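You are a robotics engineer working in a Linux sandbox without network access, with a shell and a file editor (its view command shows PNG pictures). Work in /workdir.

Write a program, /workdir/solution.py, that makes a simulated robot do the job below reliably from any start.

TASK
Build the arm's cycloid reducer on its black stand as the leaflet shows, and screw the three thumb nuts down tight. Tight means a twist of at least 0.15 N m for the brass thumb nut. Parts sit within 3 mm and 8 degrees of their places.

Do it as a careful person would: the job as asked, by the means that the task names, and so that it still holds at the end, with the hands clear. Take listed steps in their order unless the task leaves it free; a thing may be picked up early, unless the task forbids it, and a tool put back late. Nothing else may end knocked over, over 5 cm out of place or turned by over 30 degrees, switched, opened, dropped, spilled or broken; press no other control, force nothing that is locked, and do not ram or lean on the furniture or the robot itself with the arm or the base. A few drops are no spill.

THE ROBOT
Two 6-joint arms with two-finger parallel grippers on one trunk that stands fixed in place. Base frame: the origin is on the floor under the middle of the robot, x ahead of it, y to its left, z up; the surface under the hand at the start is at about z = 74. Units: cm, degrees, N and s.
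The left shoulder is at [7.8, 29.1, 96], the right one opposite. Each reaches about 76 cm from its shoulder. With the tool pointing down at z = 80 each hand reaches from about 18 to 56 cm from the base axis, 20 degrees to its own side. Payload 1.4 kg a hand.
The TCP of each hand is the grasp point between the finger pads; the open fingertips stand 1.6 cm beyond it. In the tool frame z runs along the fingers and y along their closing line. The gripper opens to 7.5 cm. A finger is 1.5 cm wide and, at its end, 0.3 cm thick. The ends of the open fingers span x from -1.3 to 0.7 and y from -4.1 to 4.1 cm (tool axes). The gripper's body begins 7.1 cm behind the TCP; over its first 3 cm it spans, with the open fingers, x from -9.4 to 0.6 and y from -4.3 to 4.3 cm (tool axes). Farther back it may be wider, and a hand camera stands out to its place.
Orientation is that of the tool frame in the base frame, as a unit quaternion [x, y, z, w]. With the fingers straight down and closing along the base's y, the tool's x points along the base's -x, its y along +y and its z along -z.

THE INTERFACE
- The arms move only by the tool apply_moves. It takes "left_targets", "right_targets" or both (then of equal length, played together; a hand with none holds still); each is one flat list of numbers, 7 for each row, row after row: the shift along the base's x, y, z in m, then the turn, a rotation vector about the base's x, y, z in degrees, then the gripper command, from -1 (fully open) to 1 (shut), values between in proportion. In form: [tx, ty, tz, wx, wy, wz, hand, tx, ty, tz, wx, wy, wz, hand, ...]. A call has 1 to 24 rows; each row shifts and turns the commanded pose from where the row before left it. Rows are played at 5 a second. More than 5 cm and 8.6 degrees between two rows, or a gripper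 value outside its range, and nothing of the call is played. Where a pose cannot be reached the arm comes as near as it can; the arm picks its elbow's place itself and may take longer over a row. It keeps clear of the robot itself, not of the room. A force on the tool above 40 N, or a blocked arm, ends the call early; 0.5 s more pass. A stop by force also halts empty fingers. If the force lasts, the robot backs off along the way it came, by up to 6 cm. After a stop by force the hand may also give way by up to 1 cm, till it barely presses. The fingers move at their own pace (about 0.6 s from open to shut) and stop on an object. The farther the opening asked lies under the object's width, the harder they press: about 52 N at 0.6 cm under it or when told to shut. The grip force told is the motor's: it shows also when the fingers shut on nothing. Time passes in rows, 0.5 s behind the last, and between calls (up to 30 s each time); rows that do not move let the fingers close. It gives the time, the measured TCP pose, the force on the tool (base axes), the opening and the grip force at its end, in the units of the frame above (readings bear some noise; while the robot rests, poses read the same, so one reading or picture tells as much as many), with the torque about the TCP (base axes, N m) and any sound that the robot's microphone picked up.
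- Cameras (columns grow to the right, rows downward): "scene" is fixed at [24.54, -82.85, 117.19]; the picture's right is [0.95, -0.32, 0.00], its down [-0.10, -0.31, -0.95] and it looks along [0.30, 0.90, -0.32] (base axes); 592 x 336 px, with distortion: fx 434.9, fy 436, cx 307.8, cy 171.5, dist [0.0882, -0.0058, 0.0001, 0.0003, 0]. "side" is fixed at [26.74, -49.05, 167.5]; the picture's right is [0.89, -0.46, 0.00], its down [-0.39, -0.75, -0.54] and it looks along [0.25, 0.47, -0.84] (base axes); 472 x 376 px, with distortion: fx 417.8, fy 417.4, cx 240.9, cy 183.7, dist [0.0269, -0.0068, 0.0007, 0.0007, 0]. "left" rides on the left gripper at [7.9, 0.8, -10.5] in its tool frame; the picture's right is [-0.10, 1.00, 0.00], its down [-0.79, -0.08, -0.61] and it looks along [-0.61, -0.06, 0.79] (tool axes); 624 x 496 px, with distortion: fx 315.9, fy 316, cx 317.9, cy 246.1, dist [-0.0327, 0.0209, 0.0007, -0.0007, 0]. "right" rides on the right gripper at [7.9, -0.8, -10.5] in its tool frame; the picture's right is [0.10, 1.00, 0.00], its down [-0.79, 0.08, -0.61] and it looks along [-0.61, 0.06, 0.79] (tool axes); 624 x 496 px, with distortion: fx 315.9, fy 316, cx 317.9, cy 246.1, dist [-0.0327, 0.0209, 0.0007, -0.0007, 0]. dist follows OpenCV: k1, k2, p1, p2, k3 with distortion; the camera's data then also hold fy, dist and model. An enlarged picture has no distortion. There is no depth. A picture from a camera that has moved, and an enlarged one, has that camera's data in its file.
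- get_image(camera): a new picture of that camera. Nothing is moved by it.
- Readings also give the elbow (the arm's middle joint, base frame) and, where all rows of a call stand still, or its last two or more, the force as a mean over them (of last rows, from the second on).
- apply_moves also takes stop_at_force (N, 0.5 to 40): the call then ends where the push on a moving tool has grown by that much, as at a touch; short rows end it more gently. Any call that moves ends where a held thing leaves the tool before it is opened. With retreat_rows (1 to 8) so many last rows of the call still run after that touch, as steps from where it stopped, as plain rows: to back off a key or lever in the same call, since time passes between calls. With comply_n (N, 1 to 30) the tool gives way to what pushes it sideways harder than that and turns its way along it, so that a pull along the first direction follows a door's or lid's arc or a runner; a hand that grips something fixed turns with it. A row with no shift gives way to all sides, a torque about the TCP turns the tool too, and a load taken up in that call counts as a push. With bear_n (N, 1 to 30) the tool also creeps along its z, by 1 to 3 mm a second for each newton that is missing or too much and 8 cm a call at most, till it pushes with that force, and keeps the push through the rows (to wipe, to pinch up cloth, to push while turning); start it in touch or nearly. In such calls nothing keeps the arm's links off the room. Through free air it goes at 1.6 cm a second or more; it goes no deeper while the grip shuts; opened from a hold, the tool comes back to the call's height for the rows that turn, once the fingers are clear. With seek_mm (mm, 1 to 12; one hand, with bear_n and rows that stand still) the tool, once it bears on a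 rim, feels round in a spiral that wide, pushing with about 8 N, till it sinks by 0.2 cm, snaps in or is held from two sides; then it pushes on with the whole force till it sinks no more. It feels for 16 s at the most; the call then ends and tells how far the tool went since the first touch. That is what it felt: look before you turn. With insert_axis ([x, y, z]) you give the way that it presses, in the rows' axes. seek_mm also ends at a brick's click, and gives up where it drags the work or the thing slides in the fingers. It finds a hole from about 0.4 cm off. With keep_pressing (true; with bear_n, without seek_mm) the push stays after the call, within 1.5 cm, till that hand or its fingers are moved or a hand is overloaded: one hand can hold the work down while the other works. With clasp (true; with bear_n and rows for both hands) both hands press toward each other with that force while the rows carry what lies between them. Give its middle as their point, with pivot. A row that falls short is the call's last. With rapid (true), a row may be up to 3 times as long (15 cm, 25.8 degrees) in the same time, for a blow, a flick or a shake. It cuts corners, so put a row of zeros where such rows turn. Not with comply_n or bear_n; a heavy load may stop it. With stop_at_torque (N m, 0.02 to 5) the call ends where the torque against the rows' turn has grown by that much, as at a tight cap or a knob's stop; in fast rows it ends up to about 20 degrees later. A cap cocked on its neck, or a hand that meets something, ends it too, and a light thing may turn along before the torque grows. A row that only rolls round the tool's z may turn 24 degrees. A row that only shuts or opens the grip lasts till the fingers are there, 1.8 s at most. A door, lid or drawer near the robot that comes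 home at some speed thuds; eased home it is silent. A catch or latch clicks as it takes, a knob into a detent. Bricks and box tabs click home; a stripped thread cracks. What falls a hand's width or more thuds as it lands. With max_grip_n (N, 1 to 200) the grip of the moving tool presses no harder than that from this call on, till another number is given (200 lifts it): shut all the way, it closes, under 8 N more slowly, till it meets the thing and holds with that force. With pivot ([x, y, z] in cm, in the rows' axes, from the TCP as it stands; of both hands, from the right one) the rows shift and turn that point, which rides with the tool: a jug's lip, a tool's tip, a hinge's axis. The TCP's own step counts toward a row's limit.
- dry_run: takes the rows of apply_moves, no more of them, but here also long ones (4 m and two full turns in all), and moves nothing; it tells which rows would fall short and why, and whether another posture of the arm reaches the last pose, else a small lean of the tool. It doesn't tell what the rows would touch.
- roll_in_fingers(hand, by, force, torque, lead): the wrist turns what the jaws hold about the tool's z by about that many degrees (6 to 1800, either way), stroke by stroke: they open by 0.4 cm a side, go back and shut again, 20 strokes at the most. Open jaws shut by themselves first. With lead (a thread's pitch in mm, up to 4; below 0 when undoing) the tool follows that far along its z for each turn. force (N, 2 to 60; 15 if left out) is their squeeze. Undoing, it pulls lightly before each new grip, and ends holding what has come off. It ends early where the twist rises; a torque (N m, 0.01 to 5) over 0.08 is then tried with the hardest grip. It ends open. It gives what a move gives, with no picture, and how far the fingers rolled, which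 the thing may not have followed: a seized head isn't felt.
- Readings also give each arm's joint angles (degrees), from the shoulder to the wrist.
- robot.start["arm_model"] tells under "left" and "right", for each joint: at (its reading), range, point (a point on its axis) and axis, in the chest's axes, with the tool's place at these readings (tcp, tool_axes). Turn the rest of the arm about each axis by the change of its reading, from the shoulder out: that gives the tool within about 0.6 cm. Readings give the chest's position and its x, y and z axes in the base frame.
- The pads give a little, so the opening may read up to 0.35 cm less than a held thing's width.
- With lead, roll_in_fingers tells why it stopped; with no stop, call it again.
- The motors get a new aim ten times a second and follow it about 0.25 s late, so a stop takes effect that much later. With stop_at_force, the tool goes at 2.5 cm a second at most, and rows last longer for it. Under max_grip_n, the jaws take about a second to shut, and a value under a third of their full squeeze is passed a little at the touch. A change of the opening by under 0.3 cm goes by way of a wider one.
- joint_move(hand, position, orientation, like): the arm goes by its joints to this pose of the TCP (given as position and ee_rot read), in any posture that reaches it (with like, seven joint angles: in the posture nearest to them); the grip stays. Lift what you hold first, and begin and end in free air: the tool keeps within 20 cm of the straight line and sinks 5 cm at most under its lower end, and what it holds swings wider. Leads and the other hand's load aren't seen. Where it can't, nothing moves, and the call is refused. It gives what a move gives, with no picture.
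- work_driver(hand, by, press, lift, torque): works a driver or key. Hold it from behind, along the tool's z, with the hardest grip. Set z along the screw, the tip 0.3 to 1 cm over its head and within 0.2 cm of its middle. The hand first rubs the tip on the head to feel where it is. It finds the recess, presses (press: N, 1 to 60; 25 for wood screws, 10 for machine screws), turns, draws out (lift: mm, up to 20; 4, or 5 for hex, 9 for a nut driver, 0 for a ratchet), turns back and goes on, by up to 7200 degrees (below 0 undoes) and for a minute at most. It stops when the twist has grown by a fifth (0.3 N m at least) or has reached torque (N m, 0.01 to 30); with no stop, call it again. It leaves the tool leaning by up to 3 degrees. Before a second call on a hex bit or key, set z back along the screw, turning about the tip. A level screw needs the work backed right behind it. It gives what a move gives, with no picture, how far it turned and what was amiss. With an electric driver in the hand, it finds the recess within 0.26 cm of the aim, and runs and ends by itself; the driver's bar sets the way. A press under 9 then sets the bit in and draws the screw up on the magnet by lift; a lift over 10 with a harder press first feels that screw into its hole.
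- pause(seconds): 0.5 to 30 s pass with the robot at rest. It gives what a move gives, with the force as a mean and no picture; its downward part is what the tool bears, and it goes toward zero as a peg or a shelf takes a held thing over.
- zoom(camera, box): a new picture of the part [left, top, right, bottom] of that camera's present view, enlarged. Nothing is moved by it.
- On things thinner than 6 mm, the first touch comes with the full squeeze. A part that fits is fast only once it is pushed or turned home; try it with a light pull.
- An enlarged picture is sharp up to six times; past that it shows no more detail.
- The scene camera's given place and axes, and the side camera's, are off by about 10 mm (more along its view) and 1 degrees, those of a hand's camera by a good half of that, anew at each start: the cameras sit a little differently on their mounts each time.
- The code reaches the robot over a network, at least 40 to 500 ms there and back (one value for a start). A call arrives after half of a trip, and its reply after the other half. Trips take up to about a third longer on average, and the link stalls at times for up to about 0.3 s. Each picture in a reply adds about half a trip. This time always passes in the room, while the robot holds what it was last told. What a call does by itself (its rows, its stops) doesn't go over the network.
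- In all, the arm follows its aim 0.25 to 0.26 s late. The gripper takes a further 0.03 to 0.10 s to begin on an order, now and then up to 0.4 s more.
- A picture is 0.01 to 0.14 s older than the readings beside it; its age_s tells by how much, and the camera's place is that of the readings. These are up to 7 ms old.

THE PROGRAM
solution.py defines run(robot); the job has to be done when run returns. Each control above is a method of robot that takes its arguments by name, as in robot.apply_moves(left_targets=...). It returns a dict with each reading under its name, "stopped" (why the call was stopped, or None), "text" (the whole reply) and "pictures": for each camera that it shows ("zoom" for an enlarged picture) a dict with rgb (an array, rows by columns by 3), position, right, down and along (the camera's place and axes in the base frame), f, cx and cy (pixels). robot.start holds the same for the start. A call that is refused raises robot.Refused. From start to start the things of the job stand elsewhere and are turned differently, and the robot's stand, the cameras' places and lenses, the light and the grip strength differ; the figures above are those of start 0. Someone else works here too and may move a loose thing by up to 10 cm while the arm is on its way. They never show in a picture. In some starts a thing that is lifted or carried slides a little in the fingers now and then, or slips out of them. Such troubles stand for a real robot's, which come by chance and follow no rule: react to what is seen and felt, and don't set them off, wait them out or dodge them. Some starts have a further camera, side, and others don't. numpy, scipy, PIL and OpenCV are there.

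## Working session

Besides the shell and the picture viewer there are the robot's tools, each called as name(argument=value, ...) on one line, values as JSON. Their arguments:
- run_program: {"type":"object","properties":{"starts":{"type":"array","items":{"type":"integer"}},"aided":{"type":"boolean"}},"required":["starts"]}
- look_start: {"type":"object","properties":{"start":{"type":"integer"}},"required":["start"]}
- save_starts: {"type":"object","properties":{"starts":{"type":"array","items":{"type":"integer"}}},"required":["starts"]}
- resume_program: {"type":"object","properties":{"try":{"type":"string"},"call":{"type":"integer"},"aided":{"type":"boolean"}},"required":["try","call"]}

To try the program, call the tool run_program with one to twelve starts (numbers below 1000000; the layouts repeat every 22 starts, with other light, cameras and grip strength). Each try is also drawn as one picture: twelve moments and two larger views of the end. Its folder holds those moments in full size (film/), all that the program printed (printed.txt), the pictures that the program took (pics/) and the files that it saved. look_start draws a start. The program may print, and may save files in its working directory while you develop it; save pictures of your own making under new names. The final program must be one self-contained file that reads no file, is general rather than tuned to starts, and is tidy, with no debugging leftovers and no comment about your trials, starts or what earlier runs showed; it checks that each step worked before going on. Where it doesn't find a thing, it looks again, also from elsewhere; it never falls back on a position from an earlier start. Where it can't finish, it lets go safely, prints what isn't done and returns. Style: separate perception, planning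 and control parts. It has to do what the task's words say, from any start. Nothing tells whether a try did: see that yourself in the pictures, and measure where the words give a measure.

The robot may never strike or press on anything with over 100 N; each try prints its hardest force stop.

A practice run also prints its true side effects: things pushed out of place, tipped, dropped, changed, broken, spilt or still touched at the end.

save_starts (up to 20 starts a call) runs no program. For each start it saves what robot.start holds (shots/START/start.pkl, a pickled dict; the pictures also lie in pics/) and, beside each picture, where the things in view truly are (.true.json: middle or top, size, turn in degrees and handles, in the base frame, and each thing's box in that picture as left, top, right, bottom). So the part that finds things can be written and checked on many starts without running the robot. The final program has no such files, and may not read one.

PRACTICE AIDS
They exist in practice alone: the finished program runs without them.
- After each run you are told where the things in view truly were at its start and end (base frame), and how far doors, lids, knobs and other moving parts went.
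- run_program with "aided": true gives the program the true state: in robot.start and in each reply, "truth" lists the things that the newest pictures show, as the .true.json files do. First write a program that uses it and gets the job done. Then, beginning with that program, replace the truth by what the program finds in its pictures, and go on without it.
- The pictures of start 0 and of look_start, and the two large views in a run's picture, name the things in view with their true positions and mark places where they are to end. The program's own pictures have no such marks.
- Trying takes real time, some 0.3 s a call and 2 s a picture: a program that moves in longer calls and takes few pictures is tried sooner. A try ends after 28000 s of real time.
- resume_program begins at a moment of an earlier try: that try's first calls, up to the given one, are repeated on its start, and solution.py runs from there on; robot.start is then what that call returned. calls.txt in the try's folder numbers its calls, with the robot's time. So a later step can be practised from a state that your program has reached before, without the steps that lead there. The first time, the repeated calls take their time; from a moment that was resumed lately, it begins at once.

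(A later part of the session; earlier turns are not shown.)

View /workdir/v/a.png

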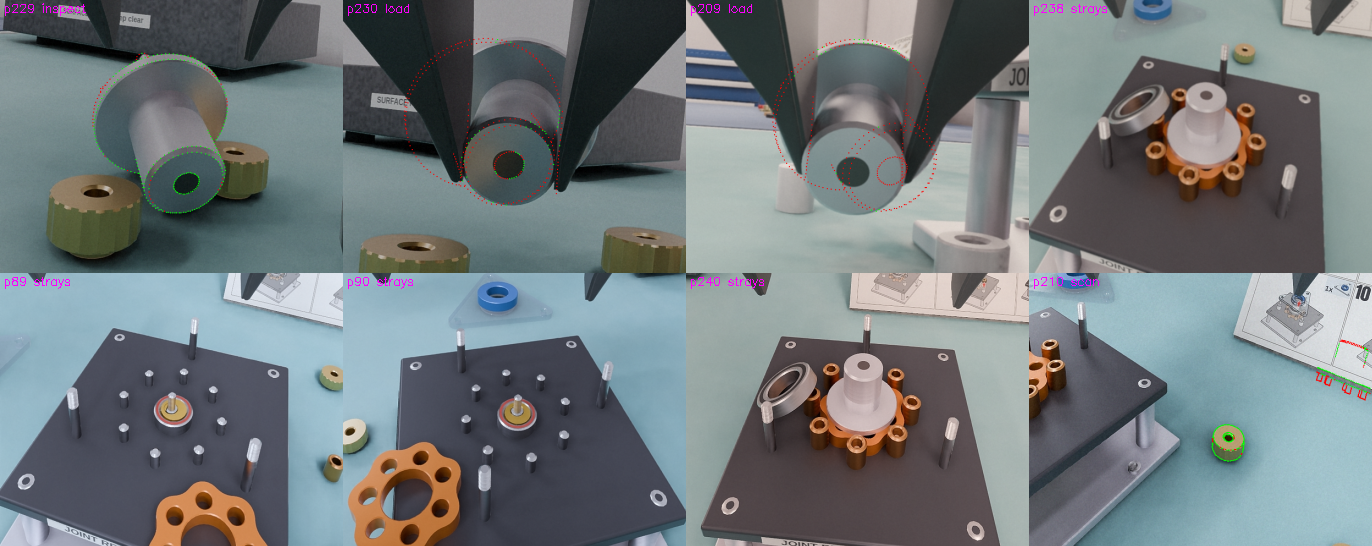

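```bash
cd /workdir; ls; wc -l src/*; cat build.sh; cat ed.py; cat devrun.py; cat drops.py; cat solution.py
```

```text
__pycache__
a.txt
b.txt
build.sh
c.txt
chk.py
devlib.py
devrun.py
drops.py
e1.py
e2.py
e3.py
ed.py
fake.py
greys.pkl
hooks.py
l1.txt
l2.txt
lay.py
lib.py
mp.py
nv.sh
o1.txt
o2.txt
parts_data.py
pics
runs
rv.py
shots
sol_fetch.py
sol_hard.py
sol_whole.py
solution.py
src
src_017
src_020
src_029
stand_fits.pkl
start0
t1.py
t10.py
t11.py
t12.py
t13.py
t14.py
t15.py
t16.py
t17.py
t18.py
t19.py
t2.py
t20.py
t21.py
t22.py
t23.py
t24.py
t25.py
t26.py
t27.py
t28.py
t29.py
t3.py
t30.py
t31.py
t32.py
t33.py
t34.py
t35.py
t36.py
t37.py
t38.py
t39.py
t4.py
t40.py
t41.py
t42.py
t43.py
t44.py
t45.py
t46.py
t47.py
t48.py
t49.py
t5.py
t50.py
t51.py
t52.py
t53.py
t54.py
t55.py
t56.py
t57.py
t58.py
t59.py
t6.py
t60.py
t61.py
t62.py
t63.py
t64.py
t65.py
t7.py
t8.py
t9.py
tones.pkl
tune.py
util.py
v
    21 src/00_head.py
   160 src/10_geom.py
    97 src/20_body.py
   181 src/25_things.py
   196 src/30_vision.py
    71 src/34_calibration.py
   402 src/36_detect.py
   480 src/40_plan.py
   221 src/50_arm.py
   266 src/55_scout.py
   364 src/60_job.py
  2459 total
#!/bin/bash
# lib.py = all sources with development hooks; "final" writes solution.py without them
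cd /workdir; cat src/*.py hooks.py > lib.py
if [ "$1" = final ]; then cat src/*.py | grep -v '#dev$' > solution.py; fi
def sub(path,*pairs):
    import glob
    path=glob.glob('/workdir/src/'+path+'*')[0]; s=open(path).read()
    for a,b in zip(pairs[::2],pairs[1::2]):
        assert s.count(a)==1,(path,a,s.count(a)); s=s.replace(a,b)
    open(path,'w').write(s)
def block(path,start,new):
    """replaces the def/class that begins with start"""
    import glob,re
    path=glob.glob('/workdir/src/'+path+'*')[0]; L=open(path).read().split('\n')
    ix=[i for i,l in enumerate(L) if l.lstrip().startswith(start)]; assert len(ix)==1,(start,ix)
    i=ix[0]; ind=len(L[i])-len(L[i].lstrip()); j=i+1
    while j<len(L) and (not L[j].strip() or len(L[j])-len(L[j].lstrip())>ind): j+=1
    if new.strip():
        while not L[j-1].strip(): j-=1
        L[i:j]=new.strip('\n').split('\n')
    else: del L[i:j]
    open(path,'w').write('\n'.join(L))
"""development driver: logging robot, checkpoints"""
import os; os.environ['OPENBLAS_NUM_THREADS']='1'
import sys, time, pickle, io, traceback, shutil, glob
import lib, numpy as np
class Rec:
    def __init__(s,robot,n=0):
        s._r=robot; s.start=robot.start; s.Refused=robot.Refused; s._f=open('log.pkl','wb'); s.n=n; s.pics=0; s.time=robot.start.get('time',0)
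        s._log('start',{},robot.start,0)
    def _log(s,name,kw,r,dt):
        r=dict(r); r['pictures']={c:{k:v for k,v in p.items() if k!='rgb'} for c,p in r.get('pictures',{}).items()}
        pickle.dump((name,kw,r,dt),s._f); s._f.flush()
    def __getattr__(s,name):
        f=getattr(s._r,name)
        def g(**kw):
            if s.__dict__.get('limit') and time.time()>s.limit: raise SystemExit('time limit')
            t=time.time()
            try: r=f(**kw)
            except s.Refused as e: lib.note('REFUSED',name,e); raise
            s.n+=1; s.time=r.get('time',s.time); s._log(name,kw,r,time.time()-t)
            if r.get('pictures'): s.pics+=1
            for l in r.get('text','').split('\n'):
                if any(w in l for w in ('sound','heard','thud','crack','click')): lib.note('SOUND',l)
            return r
        return g
class P(pickle.Pickler):
    def persistent_id(s,o):
        if isinstance(o,Rec): return 'robot'
        if isinstance(o,lib.Kind): return o.name
def freeze(job):
    b=io.BytesIO(); P(b).dump(job); return b.getvalue()
def thaw(path,robot=None):
    class U(pickle.Unpickler):
        def persistent_load(s,p): return robot if p=='robot' else {k.name:k for k in lib.KINDS}[p]
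    return U(io.BytesIO(pickle.load(open(path,'rb')))).load()
def start_number(): return int(os.getcwd().split('start')[-1].split('_')[0])
def begin(robot,resume=None,limit=None):
    """resume: (run folder prefix, call)"""
    robot=Rec(robot,resume[1] if resume else 0); robot.limit=limit and time.time()+limit
    lib.DEV.update(log=open('notes.txt','w'),robot=robot,freeze=freeze); shutil.copy('/workdir/lib.py','lib_used.txt')
    if resume: return thaw(glob.glob('/workdir/runs/%s*/state_%d.pkl'%resume)[0],robot)
    return lib.Job(robot)
def guarded(f):
    t=time.time()
    try: f()
    except BaseException as e:
        lib.note('EXC',traceback.format_exc()); print('EXC',repr(e)[:200])
    lib.note('real',time.time()-t,'cpu',time.process_time(),'MB',__import__('resource').getrusage(0).ru_maxrss//1024)
def whole(robot,resume=None,limit=5000,before=None,until=None):
    job=begin(robot,resume,limit)
    def f():
        if before: before(job)
        if until:
            while not until(job): job.persist(job.fit_next); lib.checkpoint(job)
            return
        try: job.work(); print('DONE')
        except lib.Setback: print('NOT DONE',job.undone())
        job.persist(job.withdraw)
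    guarded(f)
"""test harness: lets go of parts on the way to the stand"""
from devrun import *
def inject(job,plan):
    armed={}; play=lib.Arm.play; insert=lib.Job.insert; find=lib.Scout.find
    def p(arm,commands,openings=None):
        if 'f' not in armed: return play(arm,commands,openings)
        f=armed.pop('f'); i=int(f*(len(commands)-2)); c=np.vstack([commands]+[commands[-1:]]*3)[:i+3]; name=arm.load.kind.name
        play(arm,c,np.where(np.arange(len(c))<i,arm.opening,min(7.5,arm.load.kind.width+1.5)))
        job.robot.pause(seconds=1.5)
        r=job.robot.zoom(camera='scene',box=[60,20,540,316])
        print('DROP',name,f,arm.tool[:3,3].round(0),[(t['centre'],t.get('tilt')) for t in r.get('truth',[]) if name in t['name']]); lib.note('DROP',name,f)
        raise lib.Setback('dropped')
    def ins(self,arm,seat):
        if plan.get(seat.kind): armed['f']=plan[seat.kind].pop(0)
        try: return insert(self,arm,seat)
        finally: armed.clear()
    def fi(self,kind):
        n=job.robot.pics; scan=self.scan_stand
        def ss(k):
            scan(k); lib.checkpoint
            if not self.scene.spare(k) and job.robot.pics>n+22: raise SystemExit('not found')
        self.scan_stand=ss
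        try: return find(self,kind)
        finally: del self.scan_stand
    lib.Arm.play=p; lib.Job.insert=ins; lib.Scout.find=fi
def to_cover(job): return any(p.kind is lib.COVER for p in job.scene.fitted)
import sys; sys.path.insert(0,'/workdir')
from drops import *
def run(robot):
    g=np.random.default_rng(start_number())
    def before(job):
        job.persist(job.prepare); lib.checkpoint(job); job.fetch()
        inject(job,{k:list(g.uniform(.25,1.1,n).clip(0,1).round(2)) for k,n in ((lib.DISC,2),(lib.FLANGE,2),(lib.LARGE_BEARING,1),(lib.COVER,2))})
    whole(robot,limit=2500,before=before,until=to_cover)
```

```bash
cd /workdir; cat src/00_head.py src/10_geom.py src/20_body.py src/25_things.py
```

```text
"""Assembles the cycloid reducer on its stand and tightens the three thumb nuts.

The file has five parts: geometry, models of the things, perception, planning and control;
the job itself comes last. Lengths are in cm, angles in radians, poses are 4 x 4 matrices.
"""
import copy
import itertools

import cv2
import numpy as np
from scipy.optimize import least_squares
from scipy.spatial import ConvexHull
from scipy.spatial.transform import Rotation

cv2.setNumThreads(1)


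class Setback(Exception):
    """A step did not work; another attempt may."""


# ======================================================================================
# Geometry
# ======================================================================================

DEG = np.pi / 180
EX, EY, EZ = np.eye(3)
HANDS = ("left", "right")


def turn(vector):
    """Rotation matrix of a rotation vector."""
    return cv2.Rodrigues(np.asarray(vector, float))[0]


def turn_vector(matrix):
    return Rotation.from_matrix(matrix[:3, :3]).as_rotvec()


def pose(rotation=None, place=(0, 0, 0)):
    result = np.eye(4)
    if rotation is not None:
        result[:3, :3] = rotation
    result[:3, 3] = place
    return result


def upright(place, yaw=0.0):
    return pose(turn(EZ * yaw), place)


def inverse(frame):
    return pose(frame[:3, :3].T, -frame[:3, :3].T @ frame[:3, 3])


def carry(frame, points):
    """Points given in a frame, expressed in that frame's parent."""
    return np.asarray(points, float) @ frame[:3, :3].T + frame[:3, 3]


def shifted(frame, shift):
    return pose(frame[:3, :3], frame[:3, 3] + shift)


def nudged(frame, step):
    """The frame after a shift (step[:3]) and a turn (step[3:]) in its own axes."""
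    return frame @ pose(turn(step[3:]), step[:3])


def difference(frame, other):
    """The step that nudges the frame onto the other."""
    relative = inverse(frame) @ other
    return np.r_[relative[:3, 3], turn_vector(relative)]


def between(first, last, share):
    return nudged(first, difference(first, last) * share)


def length(vectors):
    return np.linalg.norm(vectors, axis=-1)


def unit(vectors):
    return vectors / np.maximum(length(vectors), 1e-9)[..., None]


def heading(vector):
    return np.arctan2(vector[1], vector[0])


def toward(angle):
    return np.stack([np.cos(angle), np.sin(angle), np.zeros_like(angle)], -1)


def wrap(angle, period=2 * np.pi):
    return (angle + period / 2) % period - period / 2


def lean(frame):
    """Angle between the frame's z axis and its parent's."""
    return np.arccos(np.clip(frame[2, 2], -1, 1))


def hand_axes(yaw, tilt, roll=0.0):
    """Tool orientation with the fingers tilted from straight down toward the heading yaw."""
    return turn(EZ * yaw) @ turn(-EY * tilt) @ np.diag([-1.0, 1.0, -1.0]) @ turn(EZ * roll)


class Kinematics:
    """One arm. Its joints are: base turn, shoulder, elbow, wrist pitch, wrist yaw and roll."""

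    AXES = np.array([EZ, EY, EY, EY, EZ, EX])
    LINKS = np.array([[2, 0, 0], [0, 0, 26.4], [24.5, 0, 6], [7.4, 0, 0], [0, 0, 0], [16.63, 0, -4.4]])
    TOOL = np.array([[0.0, 0, 1], [0, 1, 0], [-1, 0, 0]])

    def __init__(self, hand):
        self.side = 1 if hand == "left" else -1
        self.base = np.array([6.0, 30.0 * self.side, 96.0])
        self.limits = DEG * np.array([[-145, 145], [-88, 118], [-76, 85], [-88, 88], [-88, 88], [-118, 118]])
        along = unit(np.array([-0.609, -0.06 * self.side, 0.791]))
        right = unit(np.cross(along, EZ))
        self.mount = pose(np.c_[right, np.cross(along, right), along], [7.94, 0.78 * self.side, -10.46])

    def from_reading(self, angles):
        turn_, shoulder, _, elbow, pitch, yaw, roll = angles
        return DEG * np.array([-self.side * turn_, shoulder, elbow - 90, pitch,
                               self.side * (yaw - 90), -self.side * roll])

    def chain(self, joints):
        """Each joint's place and axis, and the tool's pose."""
        rotation, place = np.eye(3), self.base
        places, axes = np.empty((6, 3)), np.empty((6, 3))
        for index in range(6):
            places[index], axes[index] = place, rotation @ self.AXES[index]
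            rotation = rotation @ turn(self.AXES[index] * joints[index])
            place = place + rotation @ self.LINKS[index]
        return places, axes, pose(rotation @ self.TOOL, place)

    def forward(self, joints):
        return self.chain(joints)[2]

    def jacobian(self, joints, point):
        """How a point that rides with the tool, and the tool's orientation, move with each joint."""
        places, axes, _ = self.chain(joints)
        return np.r_[np.cross(axes, point - places).T, axes.T]

    def load(self, joints):
        """Roughly the torque in N m that the arm's weight puts on each joint."""
        places, axes, tool = self.chain(joints)
        centres = np.array([places[1:3].mean(0), places[2:4].mean(0), places[4], carry(tool, [-4.4, 0, -10])])
        weights = np.array([0.137, 0.098, 0.078, 0.078])[:, None] * (np.arange(6) < np.c_[[2, 3, 4, 6]])
        levers = centres[:, None] - places
        return (weights * (levers[..., 0] * axes[:, 1] - levers[..., 1] * axes[:, 0])).sum(0)

    def solve(self, tool):
        """Joint angles for tool poses (one or an array of them); NaN where out of reach."""
        axes = tool[..., :3, :3] @ self.TOOL.T
        wrist = tool[..., :3, 3] - axes @ self.LINKS[5] - self.base
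        base = np.arctan2(wrist[..., 1], wrist[..., 0])
        cos, sin = np.cos(base)[..., None], np.sin(base)[..., None]
        ahead = cos * axes[..., 0, :] + sin * axes[..., 1, :]
        across = cos * axes[..., 1, :] - sin * axes[..., 0, :]
        pitch = np.arctan2(-axes[..., 2, 0], ahead[..., 0])
        yaw = np.arcsin(np.clip(across[..., 0], -1, 1))
        roll = np.arctan2(-across[..., 2], across[..., 1])
        out = length(wrist[..., :2]) - self.LINKS[0, 0] - self.LINKS[3, 0] * np.cos(pitch)
        up = wrist[..., 2] + self.LINKS[3, 0] * np.sin(pitch)
        upper, lower, span = length(self.LINKS[1]), length(self.LINKS[2]), np.hypot(out, up)
        with np.errstate(invalid="ignore"):
            bend = np.arccos((span ** 2 - upper ** 2 - lower ** 2) / (2 * upper * lower))
        shoulder = np.arctan2(out, up) - np.arctan2(lower * np.sin(bend), upper + lower * np.cos(bend))
        elbow = bend - np.arctan2(self.LINKS[2, 0], self.LINKS[2, 2])
        return np.stack([base, shoulder, elbow, pitch - shoulder - elbow, yaw, roll], -1)

    def room(self, joints):
        """The smallest angle that any joint has left to its limit; negative if there is none."""
        left = np.minimum(joints - self.limits[:, 0], self.limits[:, 1] - joints)
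        return np.nan_to_num(left, nan=-1.0).min(-1)


# ======================================================================================
# Models of the things
# ======================================================================================

class Shape:
    """What a thing looks like (edges) and what room it takes (upright tubes, convex blocks)."""

    def __init__(self, step=0.1):
        self.step = step
        self.points, self.tangents, self.bright = np.zeros((3, 0, 3))
        self.walls = np.zeros((0, 4))
        self.tubes = np.zeros((0, 6))
        self.blocks = []

    def curve(self, points, tangents, bright=0.0):
        """Edge samples; bright points to the brighter side where that is known."""
        self.points = np.vstack([self.points, points])
        self.tangents = np.vstack([self.tangents, np.broadcast_to(tangents, points.shape)])
        self.bright = np.vstack([self.bright, np.broadcast_to(bright, points.shape)])
        return self

    def ring(self, radius, height, at=(0, 0), outside=0, count=None):
        """A level circular edge; outside is 1 if it is brighter outside, -1 if inside."""
        count = count or max(12, int(2 * np.pi * radius / self.step))
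        outward = toward((np.arange(count) + 0.5) * 2 * np.pi / count)
        return self.curve([at[0], at[1], height] + radius * outward, np.cross(EZ, outward), outside * outward)

    def line(self, start, end, bright=0.0, count=None):
        start, end = np.asarray(start, float), np.asarray(end, float)
        count = count or max(2, int(length(end - start) / self.step))
        shares = (np.arange(count)[:, None] + 0.5) / count
        return self.curve(start + shares * (end - start), unit(end - start), bright)

    def tube(self, inner, outer, low, high, at=(0, 0)):
        self.tubes = np.vstack([self.tubes, [at[0], at[1], inner, outer, low, high]])
        return self

    def wall(self, radius, low, high, at=(0, 0), count=None):
        """The two straight outlines of an upright cylinder."""
        count = count or max(2, int((high - low) / self.step))
        heights = low + (np.arange(count) + 0.5) / count * (high - low)
        self.walls = np.vstack([self.walls] + [[at[0], at[1], z, side * radius] for z in heights for side in (1, -1)])
        return self

    def block(self, corners):
        self.blocks.append(np.unique(ConvexHull(corners).equations.round(6), axis=0))
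        return self

    def add(self, other, frame=np.eye(4), edges=True):
        """Takes in another shape that stands upright at the given pose."""
        def moved(rows):
            return np.c_[rows[:, :2] @ frame[:2, :2].T + frame[:2, 3], rows[:, 2:]]

        if edges:
            self.curve(carry(frame, other.points), other.tangents @ frame[:3, :3].T, other.bright @ frame[:3, :3].T)
            self.walls = np.vstack([self.walls, moved(other.walls) + [0, 0, frame[2, 3], 0]])
        self.tubes = np.vstack([self.tubes, moved(other.tubes) + [0, 0, 0, 0, frame[2, 3], frame[2, 3]]])
        self.blocks += [planes @ inverse(frame) for planes in other.blocks]
        return self

    def edges(self, eye):
        """Points, tangents and bright sides of all edges for an eye given in the thing's frame."""
        if not len(self.walls):
            return self.points, self.tangents, self.bright
        centres, radii = self.walls[:, :3], self.walls[:, 3]
        sight = eye[:2] - centres[:, :2]
        spread = np.sign(radii) * np.arccos(np.minimum(np.abs(radii) / length(sight), 1))
        outline = centres + np.abs(radii)[:, None] * toward(heading(sight.T) + spread)
        return (np.vstack([self.points, outline]), np.vstack([self.tangents, np.tile(EZ, (len(radii), 1))]),
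                np.vstack([self.bright, np.zeros_like(outline)]))

    def hides(self, points, eye, margin):
        """Which of the points this thing, grown by the margin, hides from the eye."""
        rays = eye - points
        rays[np.abs(rays) < 1e-9] = 1e-9
        hidden = np.zeros(len(points), bool)
        if len(self.tubes):
            x, y, inner, outer, low, high = self.tubes.T[:, :, None]
            ends = np.stack([low - margin - points[:, 2], high + margin - points[:, 2]]) / rays[:, 2]
            enter, leave = np.maximum(ends.min(0), 0), np.minimum(ends.max(0), 1)
            dx, dy = points[:, 0] - x, points[:, 1] - y
            nearest = np.clip(-(dx * rays[:, 0] + dy * rays[:, 1]) / (rays[:, :2] ** 2).sum(1), enter, leave)
            radii = [np.hypot(dx + at * rays[:, 0], dy + at * rays[:, 1]) for at in (nearest, enter, leave)]
            hidden = ((enter < leave) & (radii[0] < outer + margin)
                      & (np.maximum(radii[1], radii[2]) > inner - margin)).any(0)
        for planes in self.blocks:
            rate = rays @ planes[:, :3].T + 1e-12
            crossing = -(points @ planes[:, :3].T + planes[:, 3] - margin) / rate
            enter = np.where(rate < 0, crossing, 0).max(1).clip(0)
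            hidden |= enter < np.where(rate > 0, crossing, 1).min(1)
        return hidden


def box_corners(low, high):
    return np.array(list(itertools.product(*zip(low, high))), float)


TABLE = 74.0
PLATE_HEIGHT = 6.2
TRAY_HEIGHT = 1.0
BEAM = np.array([[-8, -43.2, 80.3], [16.5, 43.2, 86.1]])  # the bar that carries the arms
TRUNK = np.array([[-20, -36, 86], [14, 36, 140]])
ECCENTRICITY = 0.2
PINS = 3.4 * toward(np.arange(8) * np.pi / 4)
STUDS = 6.2 * toward(np.arange(3) * 2 * np.pi / 3)
PIN_TOP, SHAFT_TOP, SPIGOT_TOP, STUD_TOP = 1.2, 0.98, 2.3, 4.0
THREAD_START, THREAD_END, PITCH = 3.3, 2.7, 0.1  # heights of a nut's underside, and its way per turn


def stand_shape():
    """Origin: the middle of the plate's top. The x axis points at the stud that faces an edge."""
    shape = Shape(0.15)
    for at in PINS:
        shape.ring(0.3, 1.066, at, -1, 14).ring(0.183, 1.21, at, 0, 10).ring(0.3, 0, at, 1, 10)
        shape.wall(0.3, 0.1, 0.9, at, 3).tube(0, 0.3, 0, 1.066, at).tube(0, 0.183, 0, 1.21, at)
    for at in STUDS:
        shape.wall(0.3, 2.7, 3.7, at, 6).ring(0.2, 4.01, at, 0, 10).ring(0.3, 2.72, at, 0, 12)
        shape.tube(0, 0.3, 0, 3.89, at)
    shape.ring(0.255, 2.2, outside=-1, count=14).ring(0.155, SPIGOT_TOP, count=10)
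    shape.tube(0, 0.255, 0, 2.2).tube(0, 0.155, 0, SPIGOT_TOP)
    for outward in toward(np.arange(4) * np.pi / 2):
        along = np.cross(EZ, outward)
        corner, middle = 6.6 * (outward + along), 7.786 * outward - 0.135 * EZ
        shape.ring(0.449, 0.016, corner, -1, 20).ring(0.197, 0.016, corner, 1, 12)
        shape.line(middle - 7 * along, middle + 7 * along, outward, 25)
    return shape.block(box_corners([-7.7, -7.7, -0.8], [7.7, 7.7, -0.1]))


def shaft_shape():
    """The motor's shaft; its flat faces -x."""
    arc = toward(np.linspace(-2.2, 2.2, 24))
    shape = Shape(0.03).curve(0.39 * arc + SHAFT_TOP * EZ, np.cross(EZ, arc), -arc)
    shape.line([-0.27, -0.28, SHAFT_TOP], [-0.27, 0.28, SHAFT_TOP], EX, 24)
    return shape.tube(0, 0.255, 0, 2.25)


def sleeve(radius, bore, height, chamfer, countersink):
    shape = Shape(max(0.08, radius / 12))
    shape.tube(bore, radius, chamfer, height - max(chamfer, countersink))
    shape.tube(bore + countersink, radius - chamfer, 0, height).wall(radius, 0.15, height - 0.15, count=10)
    shape.ring(radius, height - chamfer).ring(radius - chamfer, height).ring(radius, chamfer)
    return shape.ring(bore + countersink, height).ring(bore, height - countersink)


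def bearing_shape(radius, bore, height, seal):
    shape = sleeve(radius, bore, height, 0.082, 0.094)
    return shape.ring(seal[0], height + 0.006, outside=-1).ring(seal[1], height + 0.006, outside=1)


def cam_shapes():
    core = Shape(0.08).ring(0.85, 1).ring(0.85, 0).wall(0.85, 0.1, 0.9).tube(0, 0.85, 0, 0.9).tube(0.7, 0.85, 0, 1)
    hole, flat = (-ECCENTRICITY, 0), -ECCENTRICITY - 0.283
    marks = Shape(0.07).ring(0.48, 1, hole).ring(0.417, 0.937, hole)
    return core, marks.line([flat, -0.27, 0.96], [flat, 0.27, 0.96], count=14)


def disc_shape():
    angles = (np.arange(140) + 0.5) * 2 * np.pi / 140
    outward = unit(3.4 * toward(angles) + 8 * ECCENTRICITY * toward(8 * angles))
    outline = 3.4 * toward(angles) + ECCENTRICITY * toward(8 * angles) - 0.63 * outward
    shape = Shape(0.14).curve(outline + EZ, np.cross(EZ, outward)).curve(outline, np.cross(EZ, outward))
    shape.ring(1.323, 0.95).ring(1.374, 1).tube(1.323, 2.56, 0, 0.93)
    for lobe in toward(np.arange(7) * 2 * np.pi / 7):
        shape.ring(0.437, 0.95, 2.004 * lobe).ring(0.489, 1, 2.004 * lobe).tube(0, 0.85, 0, 0.93, 2.11 * lobe)
    return shape


def flange_shapes():
    core = Shape(0.14).ring(2.4, 0.735).ring(2.4, 1.135).ring(1.252, 4.177).ring(1.129, 4.3)
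    core.ring(0.394, 4.3, outside=1, count=40).wall(1.252, 2.6, 4.0)
    core.tube(0, 2.4, 0.735, 1.135).tube(0, 1.252, 1.1, 4.177).tube(0, 1.129, 1.1, 4.3)
    marks = Shape()
    for at in 2.0 * toward(np.arange(7) * 2 * np.pi / 7):
        marks.wall(0.2, 0.08, 0.65, at, 6).ring(0.2, 0.06, at).tube(0, 0.2, 0.06, 0.735, at)
    return core, marks


def cover_shapes():
    core = Shape(0.17).ring(2.6, 0.8).ring(2.6, 2.05).ring(1.37, 2.05).wall(2.6, 0.9, 2.0).tube(1.37, 2.6, 0.8, 2.05)
    marks, corners = Shape(0.2), []
    for stud, following in zip(STUDS, np.roll(STUDS, -1, 0)):
        arc, outward = toward(heading(stud) + np.linspace(-1, 1, 9) * np.pi / 3), 1.09 * unit(stud + following)
        for level in (0 * EZ, 0.8 * EZ):
            marks.line(stud + outward + level, following + outward + level)
            marks.curve(stud + 1.09 * arc + level, np.cross(EZ, arc))
            corners.extend(stud + 1.09 * arc[::2] + level)
        marks.ring(0.47, 0.8, stud)
        for share in (0.2, 0.55, 0.8, 1):
            marks.tube(0, 4.15 - 3.1 * share, 0, 0.8, share * stud)
    return core, marks.block(corners)


def nut_shape():
    shape = Shape(0.1).ring(1.147, 1.4).ring(1.166, 0.35).wall(1.183, 0.47, 1.23).ring(0.79, 0)
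    shape.ring(0.407, 1.4, count=30).ring(0.33, 1.285, count=30)
    return shape.tube(0.33, 1.166, 0.35, 1.285).tube(0.407, 1.147, 0.35, 1.4).tube(0.33, 0.79, 0, 0.35)


class Kind:
    """A sort of part. Its frame lies in the middle of its underside.

    shapes: the round core, and the marks that tell how it is turned. fold: the order of its symmetry,
    0 if it is round. grip: the width between the fingers and the height of their tips. face: the
    colour of its top, and the radii between which that colour lies.
    """

    def __init__(self, name, count, radius, height, shapes, fold, grip, face):
        self.name, self.count, self.radius, self.height, self.fold = name, count, radius, height, fold
        self.width, self.grip_height = grip
        self.colour, *self.face = face
        core, marks = shapes if isinstance(shapes, tuple) else (shapes, None)
        self.core = core
        self.shape = Shape().add(core).add(marks or Shape())
        self.marks = marks and marks.add(core, edges=False)
        self.size = np.hypot(2 * radius, height)


CAM = Kind("eccentric cam", 1, 0.85, 1.0, cam_shapes(), 1, (1.7, 0.2), ("warm", 0.5, 0.85))
SMALL_BEARING = Kind("small red bearing", 1, 1.3, 1.0, bearing_shape(1.3, 0.867, 1.004, (1.027, 1.167)),
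                     0, (2.6, 0.2), ("warm", 1.027, 1.167))
DISC = Kind("lobed disc", 1, 2.97, 1.0, disc_shape(), 7, (5.75, 0.2), ("warm", 1.33, 2.6))
ROLLER = Kind("bronze roller", 8, 0.6, 1.8, sleeve(0.6, 0.318, 1.805, 0.112, 0.07),
              0, (1.2, 0.85), ("warm", 0.33, 0.6))
FLANGE = Kind("output flange", 1, 2.4, 4.3, flange_shapes(), 7, (2.5, 2.2), ("white", 0.394, 1.2))
LARGE_BEARING = Kind("large black bearing", 1, 2.1, 1.1, bearing_shape(2.1, 1.271, 1.107, (1.576, 1.847)),
                     0, (4.2, 0.25), ("dark", 1.576, 1.847))
SPACER = Kind("white spacer", 3, 0.8, 1.9, sleeve(0.8, 0.327, 1.905, 0.054, 0.087),
              0, (1.6, 0.5), ("white", 0.33, 0.8))
COVER = Kind("cover", 1, 7.3, 2.1, cover_shapes(), 3, (5.2, 1.0), ("blue", 1.37, 2.6))
NUT = Kind("brass thumb nut", 3, 1.2, 1.4, nut_shape(), 0, (2.4, 0.35), ("warm", 0.36, 1.16))
KINDS = (CAM, SMALL_BEARING, DISC, ROLLER, FLANGE, LARGE_BEARING, SPACER, COVER, NUT)
GEAR = (CAM, SMALL_BEARING, DISC)
LEANS = {DISC: (12, 24, 36), LARGE_BEARING: (12, 24, 36), COVER: (12, 24, 36),
         FLANGE: (12, 24, 36, 96, 110)}  # degrees by which the wide parts may lean after a fall

WIDEST = 7.5
PINCH = np.array([0, 0, 1.0])
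FINGERTIP = np.array([[0.65, 0, 1.6], [-0.63, 0, 1.6]])
FINGER_SECTIONS = np.array([[1.6, -0.63, 0.3], [-1.15, -3.0, 0.78], [-5.0, -7.2, 2.36]])  # z, back x, thickness
HAND_BULK = np.array([(-4.4, 0, z, 3.5) for z in np.arange(-21, -10, 1.5)]  # balls: middle, and radius with berth
                     + [(x, y, -8.6, 2.0) for x in np.linspace(-7.9, -0.9, 4) for y in np.linspace(-2.8, 2.8, 4)])
LENS = 315.9, np.array([317.9, 246.1]), np.array([624, 496])


def finger_shape(gap):
    """Both fingers in the tool's frame."""
    shape = Shape()
    corners = np.array([[0.65, 0.011, 1.6], [-0.627, 0, 1.59], [-2.632, 0.029, -0.8], [-4.234, 0.176, -2.4],
                        [0.596, 0.18, 1.502], [0.547, 0.27, 1.6], [0.538, 0.759, -1.147], [0.524, 2.356, -5.0]])
    sections = [box_corners([back, 0, z], [0.68, thickness, z]) for z, back, thickness in FINGER_SECTIONS]
    for side in (1, -1):
        def placed(points):
            return (points + EY * gap / 2) * [1, side, 1]

        front, back, waist, root, tip, *outer = placed(corners)
        shape.line(front, back, -side * EY, 12).line(back, waist, -side * EY, 20).line(waist, root, -side * EY, 12)
        shape.line(tip - 0.06 * EY, tip + 0.06 * EY, EZ, 6)
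        shape.line(*outer[:2], side * EY, 24).line(*outer[1:], side * EY, 30)
        shape.block(placed(np.vstack(sections[:2]))).block(placed(np.vstack(sections[1:])))
    return shape.block(box_corners([-9.4, -5.5, -12], [0.6, 5.5, -5]))


def hand_points(gap, mount):
    """Points on the hand's skin in the tool's frame, and the berth that each of them needs."""
    points = []
    for z in (1.6, 1.2, 0.7, 0.1, -0.5, -1.15, -2.0, -3.0, -4.0, -5.0, -6.6):
        back, thickness = (np.interp(-z, -FINGER_SECTIONS[:, 0], FINGER_SECTIONS[:, k]) for k in (1, 2))
        across = np.linspace(back, 0.68, 3 if z > 1 else 5)
        section = [(x, thickness) for x in across] + [(back, 0), (0.68, 0)]
        points += [(x, side * (gap / 2 + y), z, 0.15 + 0.05 * (1.6 - z)) for x, y in section for side in (1, -1)]
    body = itertools.product((-9.4, -4.4, 0.6), np.linspace(-4.3, 4.3, 5), (-7, -8.8))
    wrist = [[-4.4, 0, z] + 3 * outward for z in (-12, -15.5, -19) for outward in toward(np.arange(6) * np.pi / 3)]
    camera = carry(mount, list(itertools.product((-1.2, 1.2), (-0.3, 1.2), (-2.7, -1.5, -0.3))))
    points += [(*point, 0.6) for point in (*body, *wrist, *camera)]
    points += [(*point, 1.0) for point in np.linspace([7.5, mount[1, 3], -12.2], [-0.5, 0, -12.3], 9)]
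    return np.array(points)[:, :3], np.array(points)[:, 3]
```

```bash
cd /workdir; cat src/30_vision.py src/34_calibration.py
```

```text
# ======================================================================================
# Perception
# ======================================================================================

BLOOM = 0.0055  # a part looks nearer than it is by this share of its distance


class View:
    """An undistorted picture with its camera's lens and pose."""

    def __init__(self, picture, camera):
        self.rgb = np.ascontiguousarray(picture["rgb"], np.uint8)
        self.focus = float(picture["f"])
        self.centre = np.array([picture["cx"], picture["cy"]], float)
        self.size = np.array(self.rgb.shape[1::-1])
        self.camera = camera
        self.smooth = cv2.GaussianBlur(self.rgb.astype(np.float32), (0, 0), 0.6)
        self._grain = {}

    @property
    def eye(self):
        return self.camera[:3, 3]

    def pixels(self, local):
        """Pixels of points given in the camera's frame."""
        return local[..., :2] / np.maximum(local[..., 2:], 1e-3) * self.focus + self.centre

    def project(self, points):
        return self.pixels(carry(inverse(self.camera), points))

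    def shows(self, pixels, border=3):
        return ((pixels >= border) & (pixels < self.size - 1 - border)).all(-1)

    def sees(self, points, others):
        """Which points are in the picture and not behind one of the other things (shape, pose)."""
        seen = self.shows(self.project(points))
        for shape, frame in others:
            seen[seen] = ~shape.hides(carry(inverse(frame), points[seen]), carry(inverse(frame), self.eye), 0.1)
        return seen

    def rays(self, pixels):
        flat = (np.asarray(pixels, float) - self.centre) / self.focus
        return np.concatenate([flat, np.ones_like(flat[..., :1])], -1) @ self.camera[:3, :3].T

    def on_level(self, pixels, height):
        rays = self.rays(pixels)
        return self.eye + rays * (height - self.eye[2]) / np.minimum(rays[..., 2:], -1e-3)

    def colours(self, pixels):
        grid = np.asarray(pixels, np.float32)
        rows = grid.reshape(len(grid), -1, 2)
        found = cv2.remap(self.smooth, rows, None, cv2.INTER_LINEAR, borderMode=cv2.BORDER_REPLICATE)
        return found.reshape(grid.shape[:-1] + (3,))

    def grain(self, shrink):
        """The edge directions in a shrunk copy of the picture."""
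        if shrink not in self._grain:
            width, height = self.size // shrink
            whole = self.smooth[:height * shrink, :width * shrink]
            self._grain[shrink] = edge_directions(cv2.resize(whole, (width, height), interpolation=cv2.INTER_AREA))
        return self._grain[shrink]


def edge_directions(colours):
    """Edge directions as double-angle vectors of length up to one."""
    gx, gy = cv2.Scharr(colours, -1, 1, 0) / 32, cv2.Scharr(colours, -1, 0, 1) / 32
    xx, yy, xy = (cv2.transform(a * b, np.ones((1, 3))) for a, b in ((gx, gx), (gy, gy), (gx, gy)))
    total = xx + yy + 7.0 ** 2
    return cv2.GaussianBlur(np.dstack([(xx - yy) / total, 2 * xy / total]), (0, 0), 0.6)


class Outline:
    """The edges of a shape at a pose that a view should show, given what stands in the way."""

    def __init__(self, view, shape, frame, others=(), border=3):
        points, tangents, bright = shape.edges(carry(inverse(frame), view.eye))
        self.relative = inverse(view.camera) @ frame
        pixels = view.pixels(carry(self.relative, points))
        index = np.nonzero(view.shows(pixels, border))[0]
        index = index[~shape.hides(points[index], carry(inverse(frame), view.eye), -0.012)]
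        for other, where in others:
            back = inverse(where)
            index = index[~other.hides(carry(back @ frame, points[index]), carry(back, view.eye), 0.04)]
        self.index, self.points, self.pixels = index, points[index], pixels[index]
        along = unit(view.pixels(carry(self.relative, self.points + 0.01 * tangents[index])) - self.pixels)
        self.normals = along[:, ::-1] * [1, -1]
        brighter = view.pixels(carry(self.relative, self.points + 0.01 * bright[index])) - self.pixels
        self.signs = np.sign((brighter * self.normals).sum(1).round(6))

    def crossings(self, view, reach, keep=5):
        """Offsets along each normal at which the picture has an edge, and a weight for each."""
        offsets = np.arange(-reach - 1.5, reach + 1.75, 0.5)
        grid = self.pixels[:, None] + offsets[:, None] * self.normals[:, None]
        along = (self.normals[:, ::-1] * [1, -1])[:, None]
        profile = sum(view.colours(grid + side * along) for side in (-1, 0, 1)) / 3
        slope = profile[:, 2:] - profile[:, :-2]
        slope = (slope[:, :-2] + 2 * slope[:, 1:-1] + slope[:, 2:]) / 4
        strength = length(slope) * (slope.sum(2) * self.signs[:, None] >= 0)
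        before, here, after = strength[:, :-2], strength[:, 1:-1], strength[:, 2:]
        peaks = np.where((here > before) & (here >= after) & (here > 2.5), here, 0)
        places = offsets[3:-3] + 0.25 * (after - before) / np.maximum(2 * here - before - after, 1e-6)
        best = np.argsort(-peaks, 1)[:, :keep]
        peaks, places = np.take_along_axis(peaks, best, 1), np.take_along_axis(places, best, 1)
        return np.where(peaks > 0, places, 0), peaks ** 2 / (peaks ** 2 + 9.0 ** 2)


class Fit:
    """A thing's pose as found in a picture. support is the share of its edges that were seen."""

    def __init__(self, frame, support=0.0):
        self.frame, self.support = frame, support
        self.count = 0  #dev


def leeway(shift, tilt, yaw):
    """Covariance of a pose in its own axes, from standard deviations."""
    deviations = np.r_[np.broadcast_to(shift, 3), np.broadcast_to(tilt, 2), yaw]
    return np.diag(np.maximum(deviations, 1e-5) ** 2)


def search(view, shape, frames, radius, others=(), shrink=2, keep=1):
    """Slides the outline of each pose over the picture; gives the best (score, pose) pairs."""
    reach = int(radius / shrink) + 1
    grain = cv2.copyMakeBorder(view.grain(shrink), *[reach + 1] * 4, cv2.BORDER_CONSTANT, value=0)
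    found = []
    for frame in frames:
        outline = Outline(view, shape, frame, others)
        if len(outline.points) < 12:
            continue
        cells = np.round((outline.pixels + 0.5) / shrink - 0.5).astype(int)
        low, high = cells.min(0), cells.max(0) + 1
        template = np.zeros((high[1] - low[1], high[0] - low[0], 2), np.float32)
        x, y = outline.normals.T
        np.add.at(template, (cells[:, 1] - low[1], cells[:, 0] - low[0]), np.c_[x * x - y * y, 2 * x * y])
        window = grain[low[1] + 1:high[1] + 2 * reach + 1, low[0] + 1:high[0] + 2 * reach + 1]
        _, score, _, at = cv2.minMaxLoc(cv2.matchTemplate(window, template, cv2.TM_CCORR))
        depth = carry(outline.relative, outline.points.mean(0))[2]
        shift = view.camera[:3, :2] @ (np.array(at) - reach) * shrink * depth / view.focus
        found.append((score / len(cells), shifted(frame, shift)))
    return sorted(found, key=lambda pair: -pair[0])[:keep]


def refine(view, shape, frame, spread, others=(), expected=None, reaches=(6, 3)):
    """Fits a pose to the picture's edges. spread is its covariance about the expected pose."""
    expected = frame if expected is None else expected
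    prior = np.linalg.inv(spread)
    for reach in reaches:
        outline = Outline(view, shape, frame, others)
        if len(outline.points) < 12:
            return Fit(frame)
        offsets, strengths = outline.crossings(view, reach)
        rows = np.arange(len(offsets))
        for width in np.geomspace(reach / 2, max(reach / 6, 0.55), 5):
            relative = inverse(view.camera) @ frame
            local = carry(relative, outline.points)
            misses = offsets - ((view.pixels(local) - outline.pixels) * outline.normals).sum(1)[:, None]
            weights = strengths * np.exp(-0.5 * (misses / width) ** 2)
            chosen = weights.argmax(1)
            weight, miss = weights[rows, chosen], misses[rows, chosen]
            pull = np.c_[outline.normals, -(outline.normals * local[:, :2]).sum(1) / local[:, 2]]
            pull = (pull * view.focus / local[:, 2:]) @ relative[:3, :3]
            jacobian = np.c_[pull, np.cross(outline.points, pull)]
            information = jacobian.T @ (weight[:, None] * jacobian) + prior
            step = np.linalg.solve(information, jacobian.T @ (weight * miss) - prior @ difference(expected, frame))
            frame = nudged(frame, step)
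    support = (strengths * np.exp(-0.5 * (misses / 0.7) ** 2)).max(1).mean()
    return Fit(frame, support)


def at_depths(view, frame, offsets):
    """Copies of a pose moved along the line of sight."""
    sight = unit(frame[:3, 3] - view.eye)
    return [shifted(frame, sight * offset) for offset in offsets]


def locate(view, shape, frames, radius, spread, others=(), shrink=2, keep=2):
    """The best fit near any of the given poses; radius is how far off they may be, in pixels."""
    fits = [refine(view, shape, frame, spread, others, reaches=(3 * shrink, 3))
            for _, frame in search(view, shape, frames, radius, others, shrink, keep)]
    return max(fits, key=lambda fit: fit.support, default=Fit(frames[0]))


def best_turns(view, marks, frame, period, others=(), keep=2):
    """Copies of a pose turned about its axis so that the marks fall on edges, the best first."""
    step, scores = 2 * DEG, []
    frames = [frame @ upright((0, 0, 0), yaw) for yaw in np.arange(-period / 2, period / 2, step)]
    width = max(1.0, 0.5 * step * length(marks.points[:, :2]).max() * view.focus / length(frame[:3, 3] - view.eye))
    for turned in frames:
        outline = Outline(view, marks, turned, others)
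        offsets, strengths = outline.crossings(view, np.ceil(2 * width)) if len(outline.points) else np.zeros((2, 1, 1))
        scores.append((strengths * np.exp(-0.5 * (offsets / width) ** 2)).max(1).sum() / (len(offsets) + 3))
    scores = np.array(scores)
    peaks = (scores >= np.roll(scores, 1)) & (scores >= np.roll(scores, -1))
    return [frames[index] for index in np.argsort(-scores * peaks)[:keep]]


class ArmModel:
    """Where an arm's fingers and camera truly are at given motor angles.

    errors: an offset for each joint, its give under load, and a last small step of the tool.
    """

    SPREAD = np.r_[[3 * DEG] * 6, DEG * np.array([0, 0.1, 0.15, 0.8, 0.8, 0.8]), [0.15] * 3, [0.6 * DEG] * 3]
    STRAIGHTEST = -57 * DEG  # past this angle of the elbow the arm is unsteady

    def __init__(self, hand):
        self.kinematics = Kinematics(hand)
        self.mount = self.kinematics.mount
        self.errors = np.zeros(len(self.SPREAD))

    def tool(self, joints):
        bent = joints + self.errors[:6] + self.errors[6:12] * self.kinematics.load(joints)
        return nudged(self.kinematics.forward(bent), self.errors[12:])

    def camera(self, joints):
        return self.tool(joints) @ self.mount

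    def jacobian(self, joints, point):
        return self.kinematics.jacobian(joints + self.errors[:6], point)

    def rough_joints(self, tools):
        """Motor angles for one pose or an array of them, leaving out the give under load."""
        return self.kinematics.solve(tools @ inverse(nudged(np.eye(4), self.errors[12:]))) - self.errors[:6]

    def joints(self, tool):
        """Motor angles for a pose, drawn in by a little where the elbow would be all but straight."""
        tools = np.tile(tool, (30, 1, 1))
        tools[:, :2, 3] += np.outer(np.arange(30) * 0.05, unit((self.kinematics.base - tool[:3, 3])[:2]))
        options = self.rough_joints(tools)
        rough = next(iter(options[options[:, 2] > self.STRAIGHTEST]), np.full(6, np.nan))
        return rough - self.errors[6:12] * self.kinematics.load(np.nan_to_num(rough))

    def fit_mount(self, picture, gap):
        """Finds from the fingers in its picture how the camera sits on the hand."""
        view = View(picture, self.kinematics.mount)
        guesses = at_depths(view, np.eye(4), np.arange(-2.5, 2.6, 0.25))
        fit = locate(view, finger_shape(gap), guesses, 70, leeway(0.6, 0.01, 0.01), keep=3)
        if fit.support > 0.6:
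            self.mount = inverse(fit.frame) @ view.camera
        note("mount", fit.support, difference(self.kinematics.mount, self.mount))  #dev
        return fit.support > 0.6


def calibrate(sightings, stand):
    """Fits the arms' errors to sightings (model, motor angles, stand seen from the camera).

    Gives the stand's pose that goes with them.
    """
    models = list(dict.fromkeys(model for model, _, _ in sightings))

    def apply(values):
        for model, errors in zip(models, np.split(values[4:], len(models))):
            model.errors = errors * ArmModel.SPREAD
        place = np.r_[stand[:2, 3] + 5 * values[:2], TABLE + PLATE_HEIGHT + 0.02 * values[2]]
        return upright(place, heading(stand[:, 0]) + 0.3 * values[3])

    def misfit(values):
        frame = apply(values)
        misses = np.array([difference(frame, model.camera(joints) @ seen) for model, joints, seen in sightings])
        misses /= [0.1, 0.1, 0.06, 0.003, 0.003, 0.003]
        return np.r_[(misses / (1 + (misses / 4) ** 2) ** 0.25).ravel(), values]

    result = least_squares(misfit, np.zeros(4 + len(models) * len(ArmModel.SPREAD)), max_nfev=25, ftol=1e-3)
    note("calibration", len(sightings), result.fun[:6 * len(sightings)].reshape(-1, 6).std(0), [apply(result.x)[:3, 3]] + [m.errors / np.r_[[DEG] * 12, 1, 1, 1, [DEG] * 3] for m in models])  #dev
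    return apply(result.x)
```

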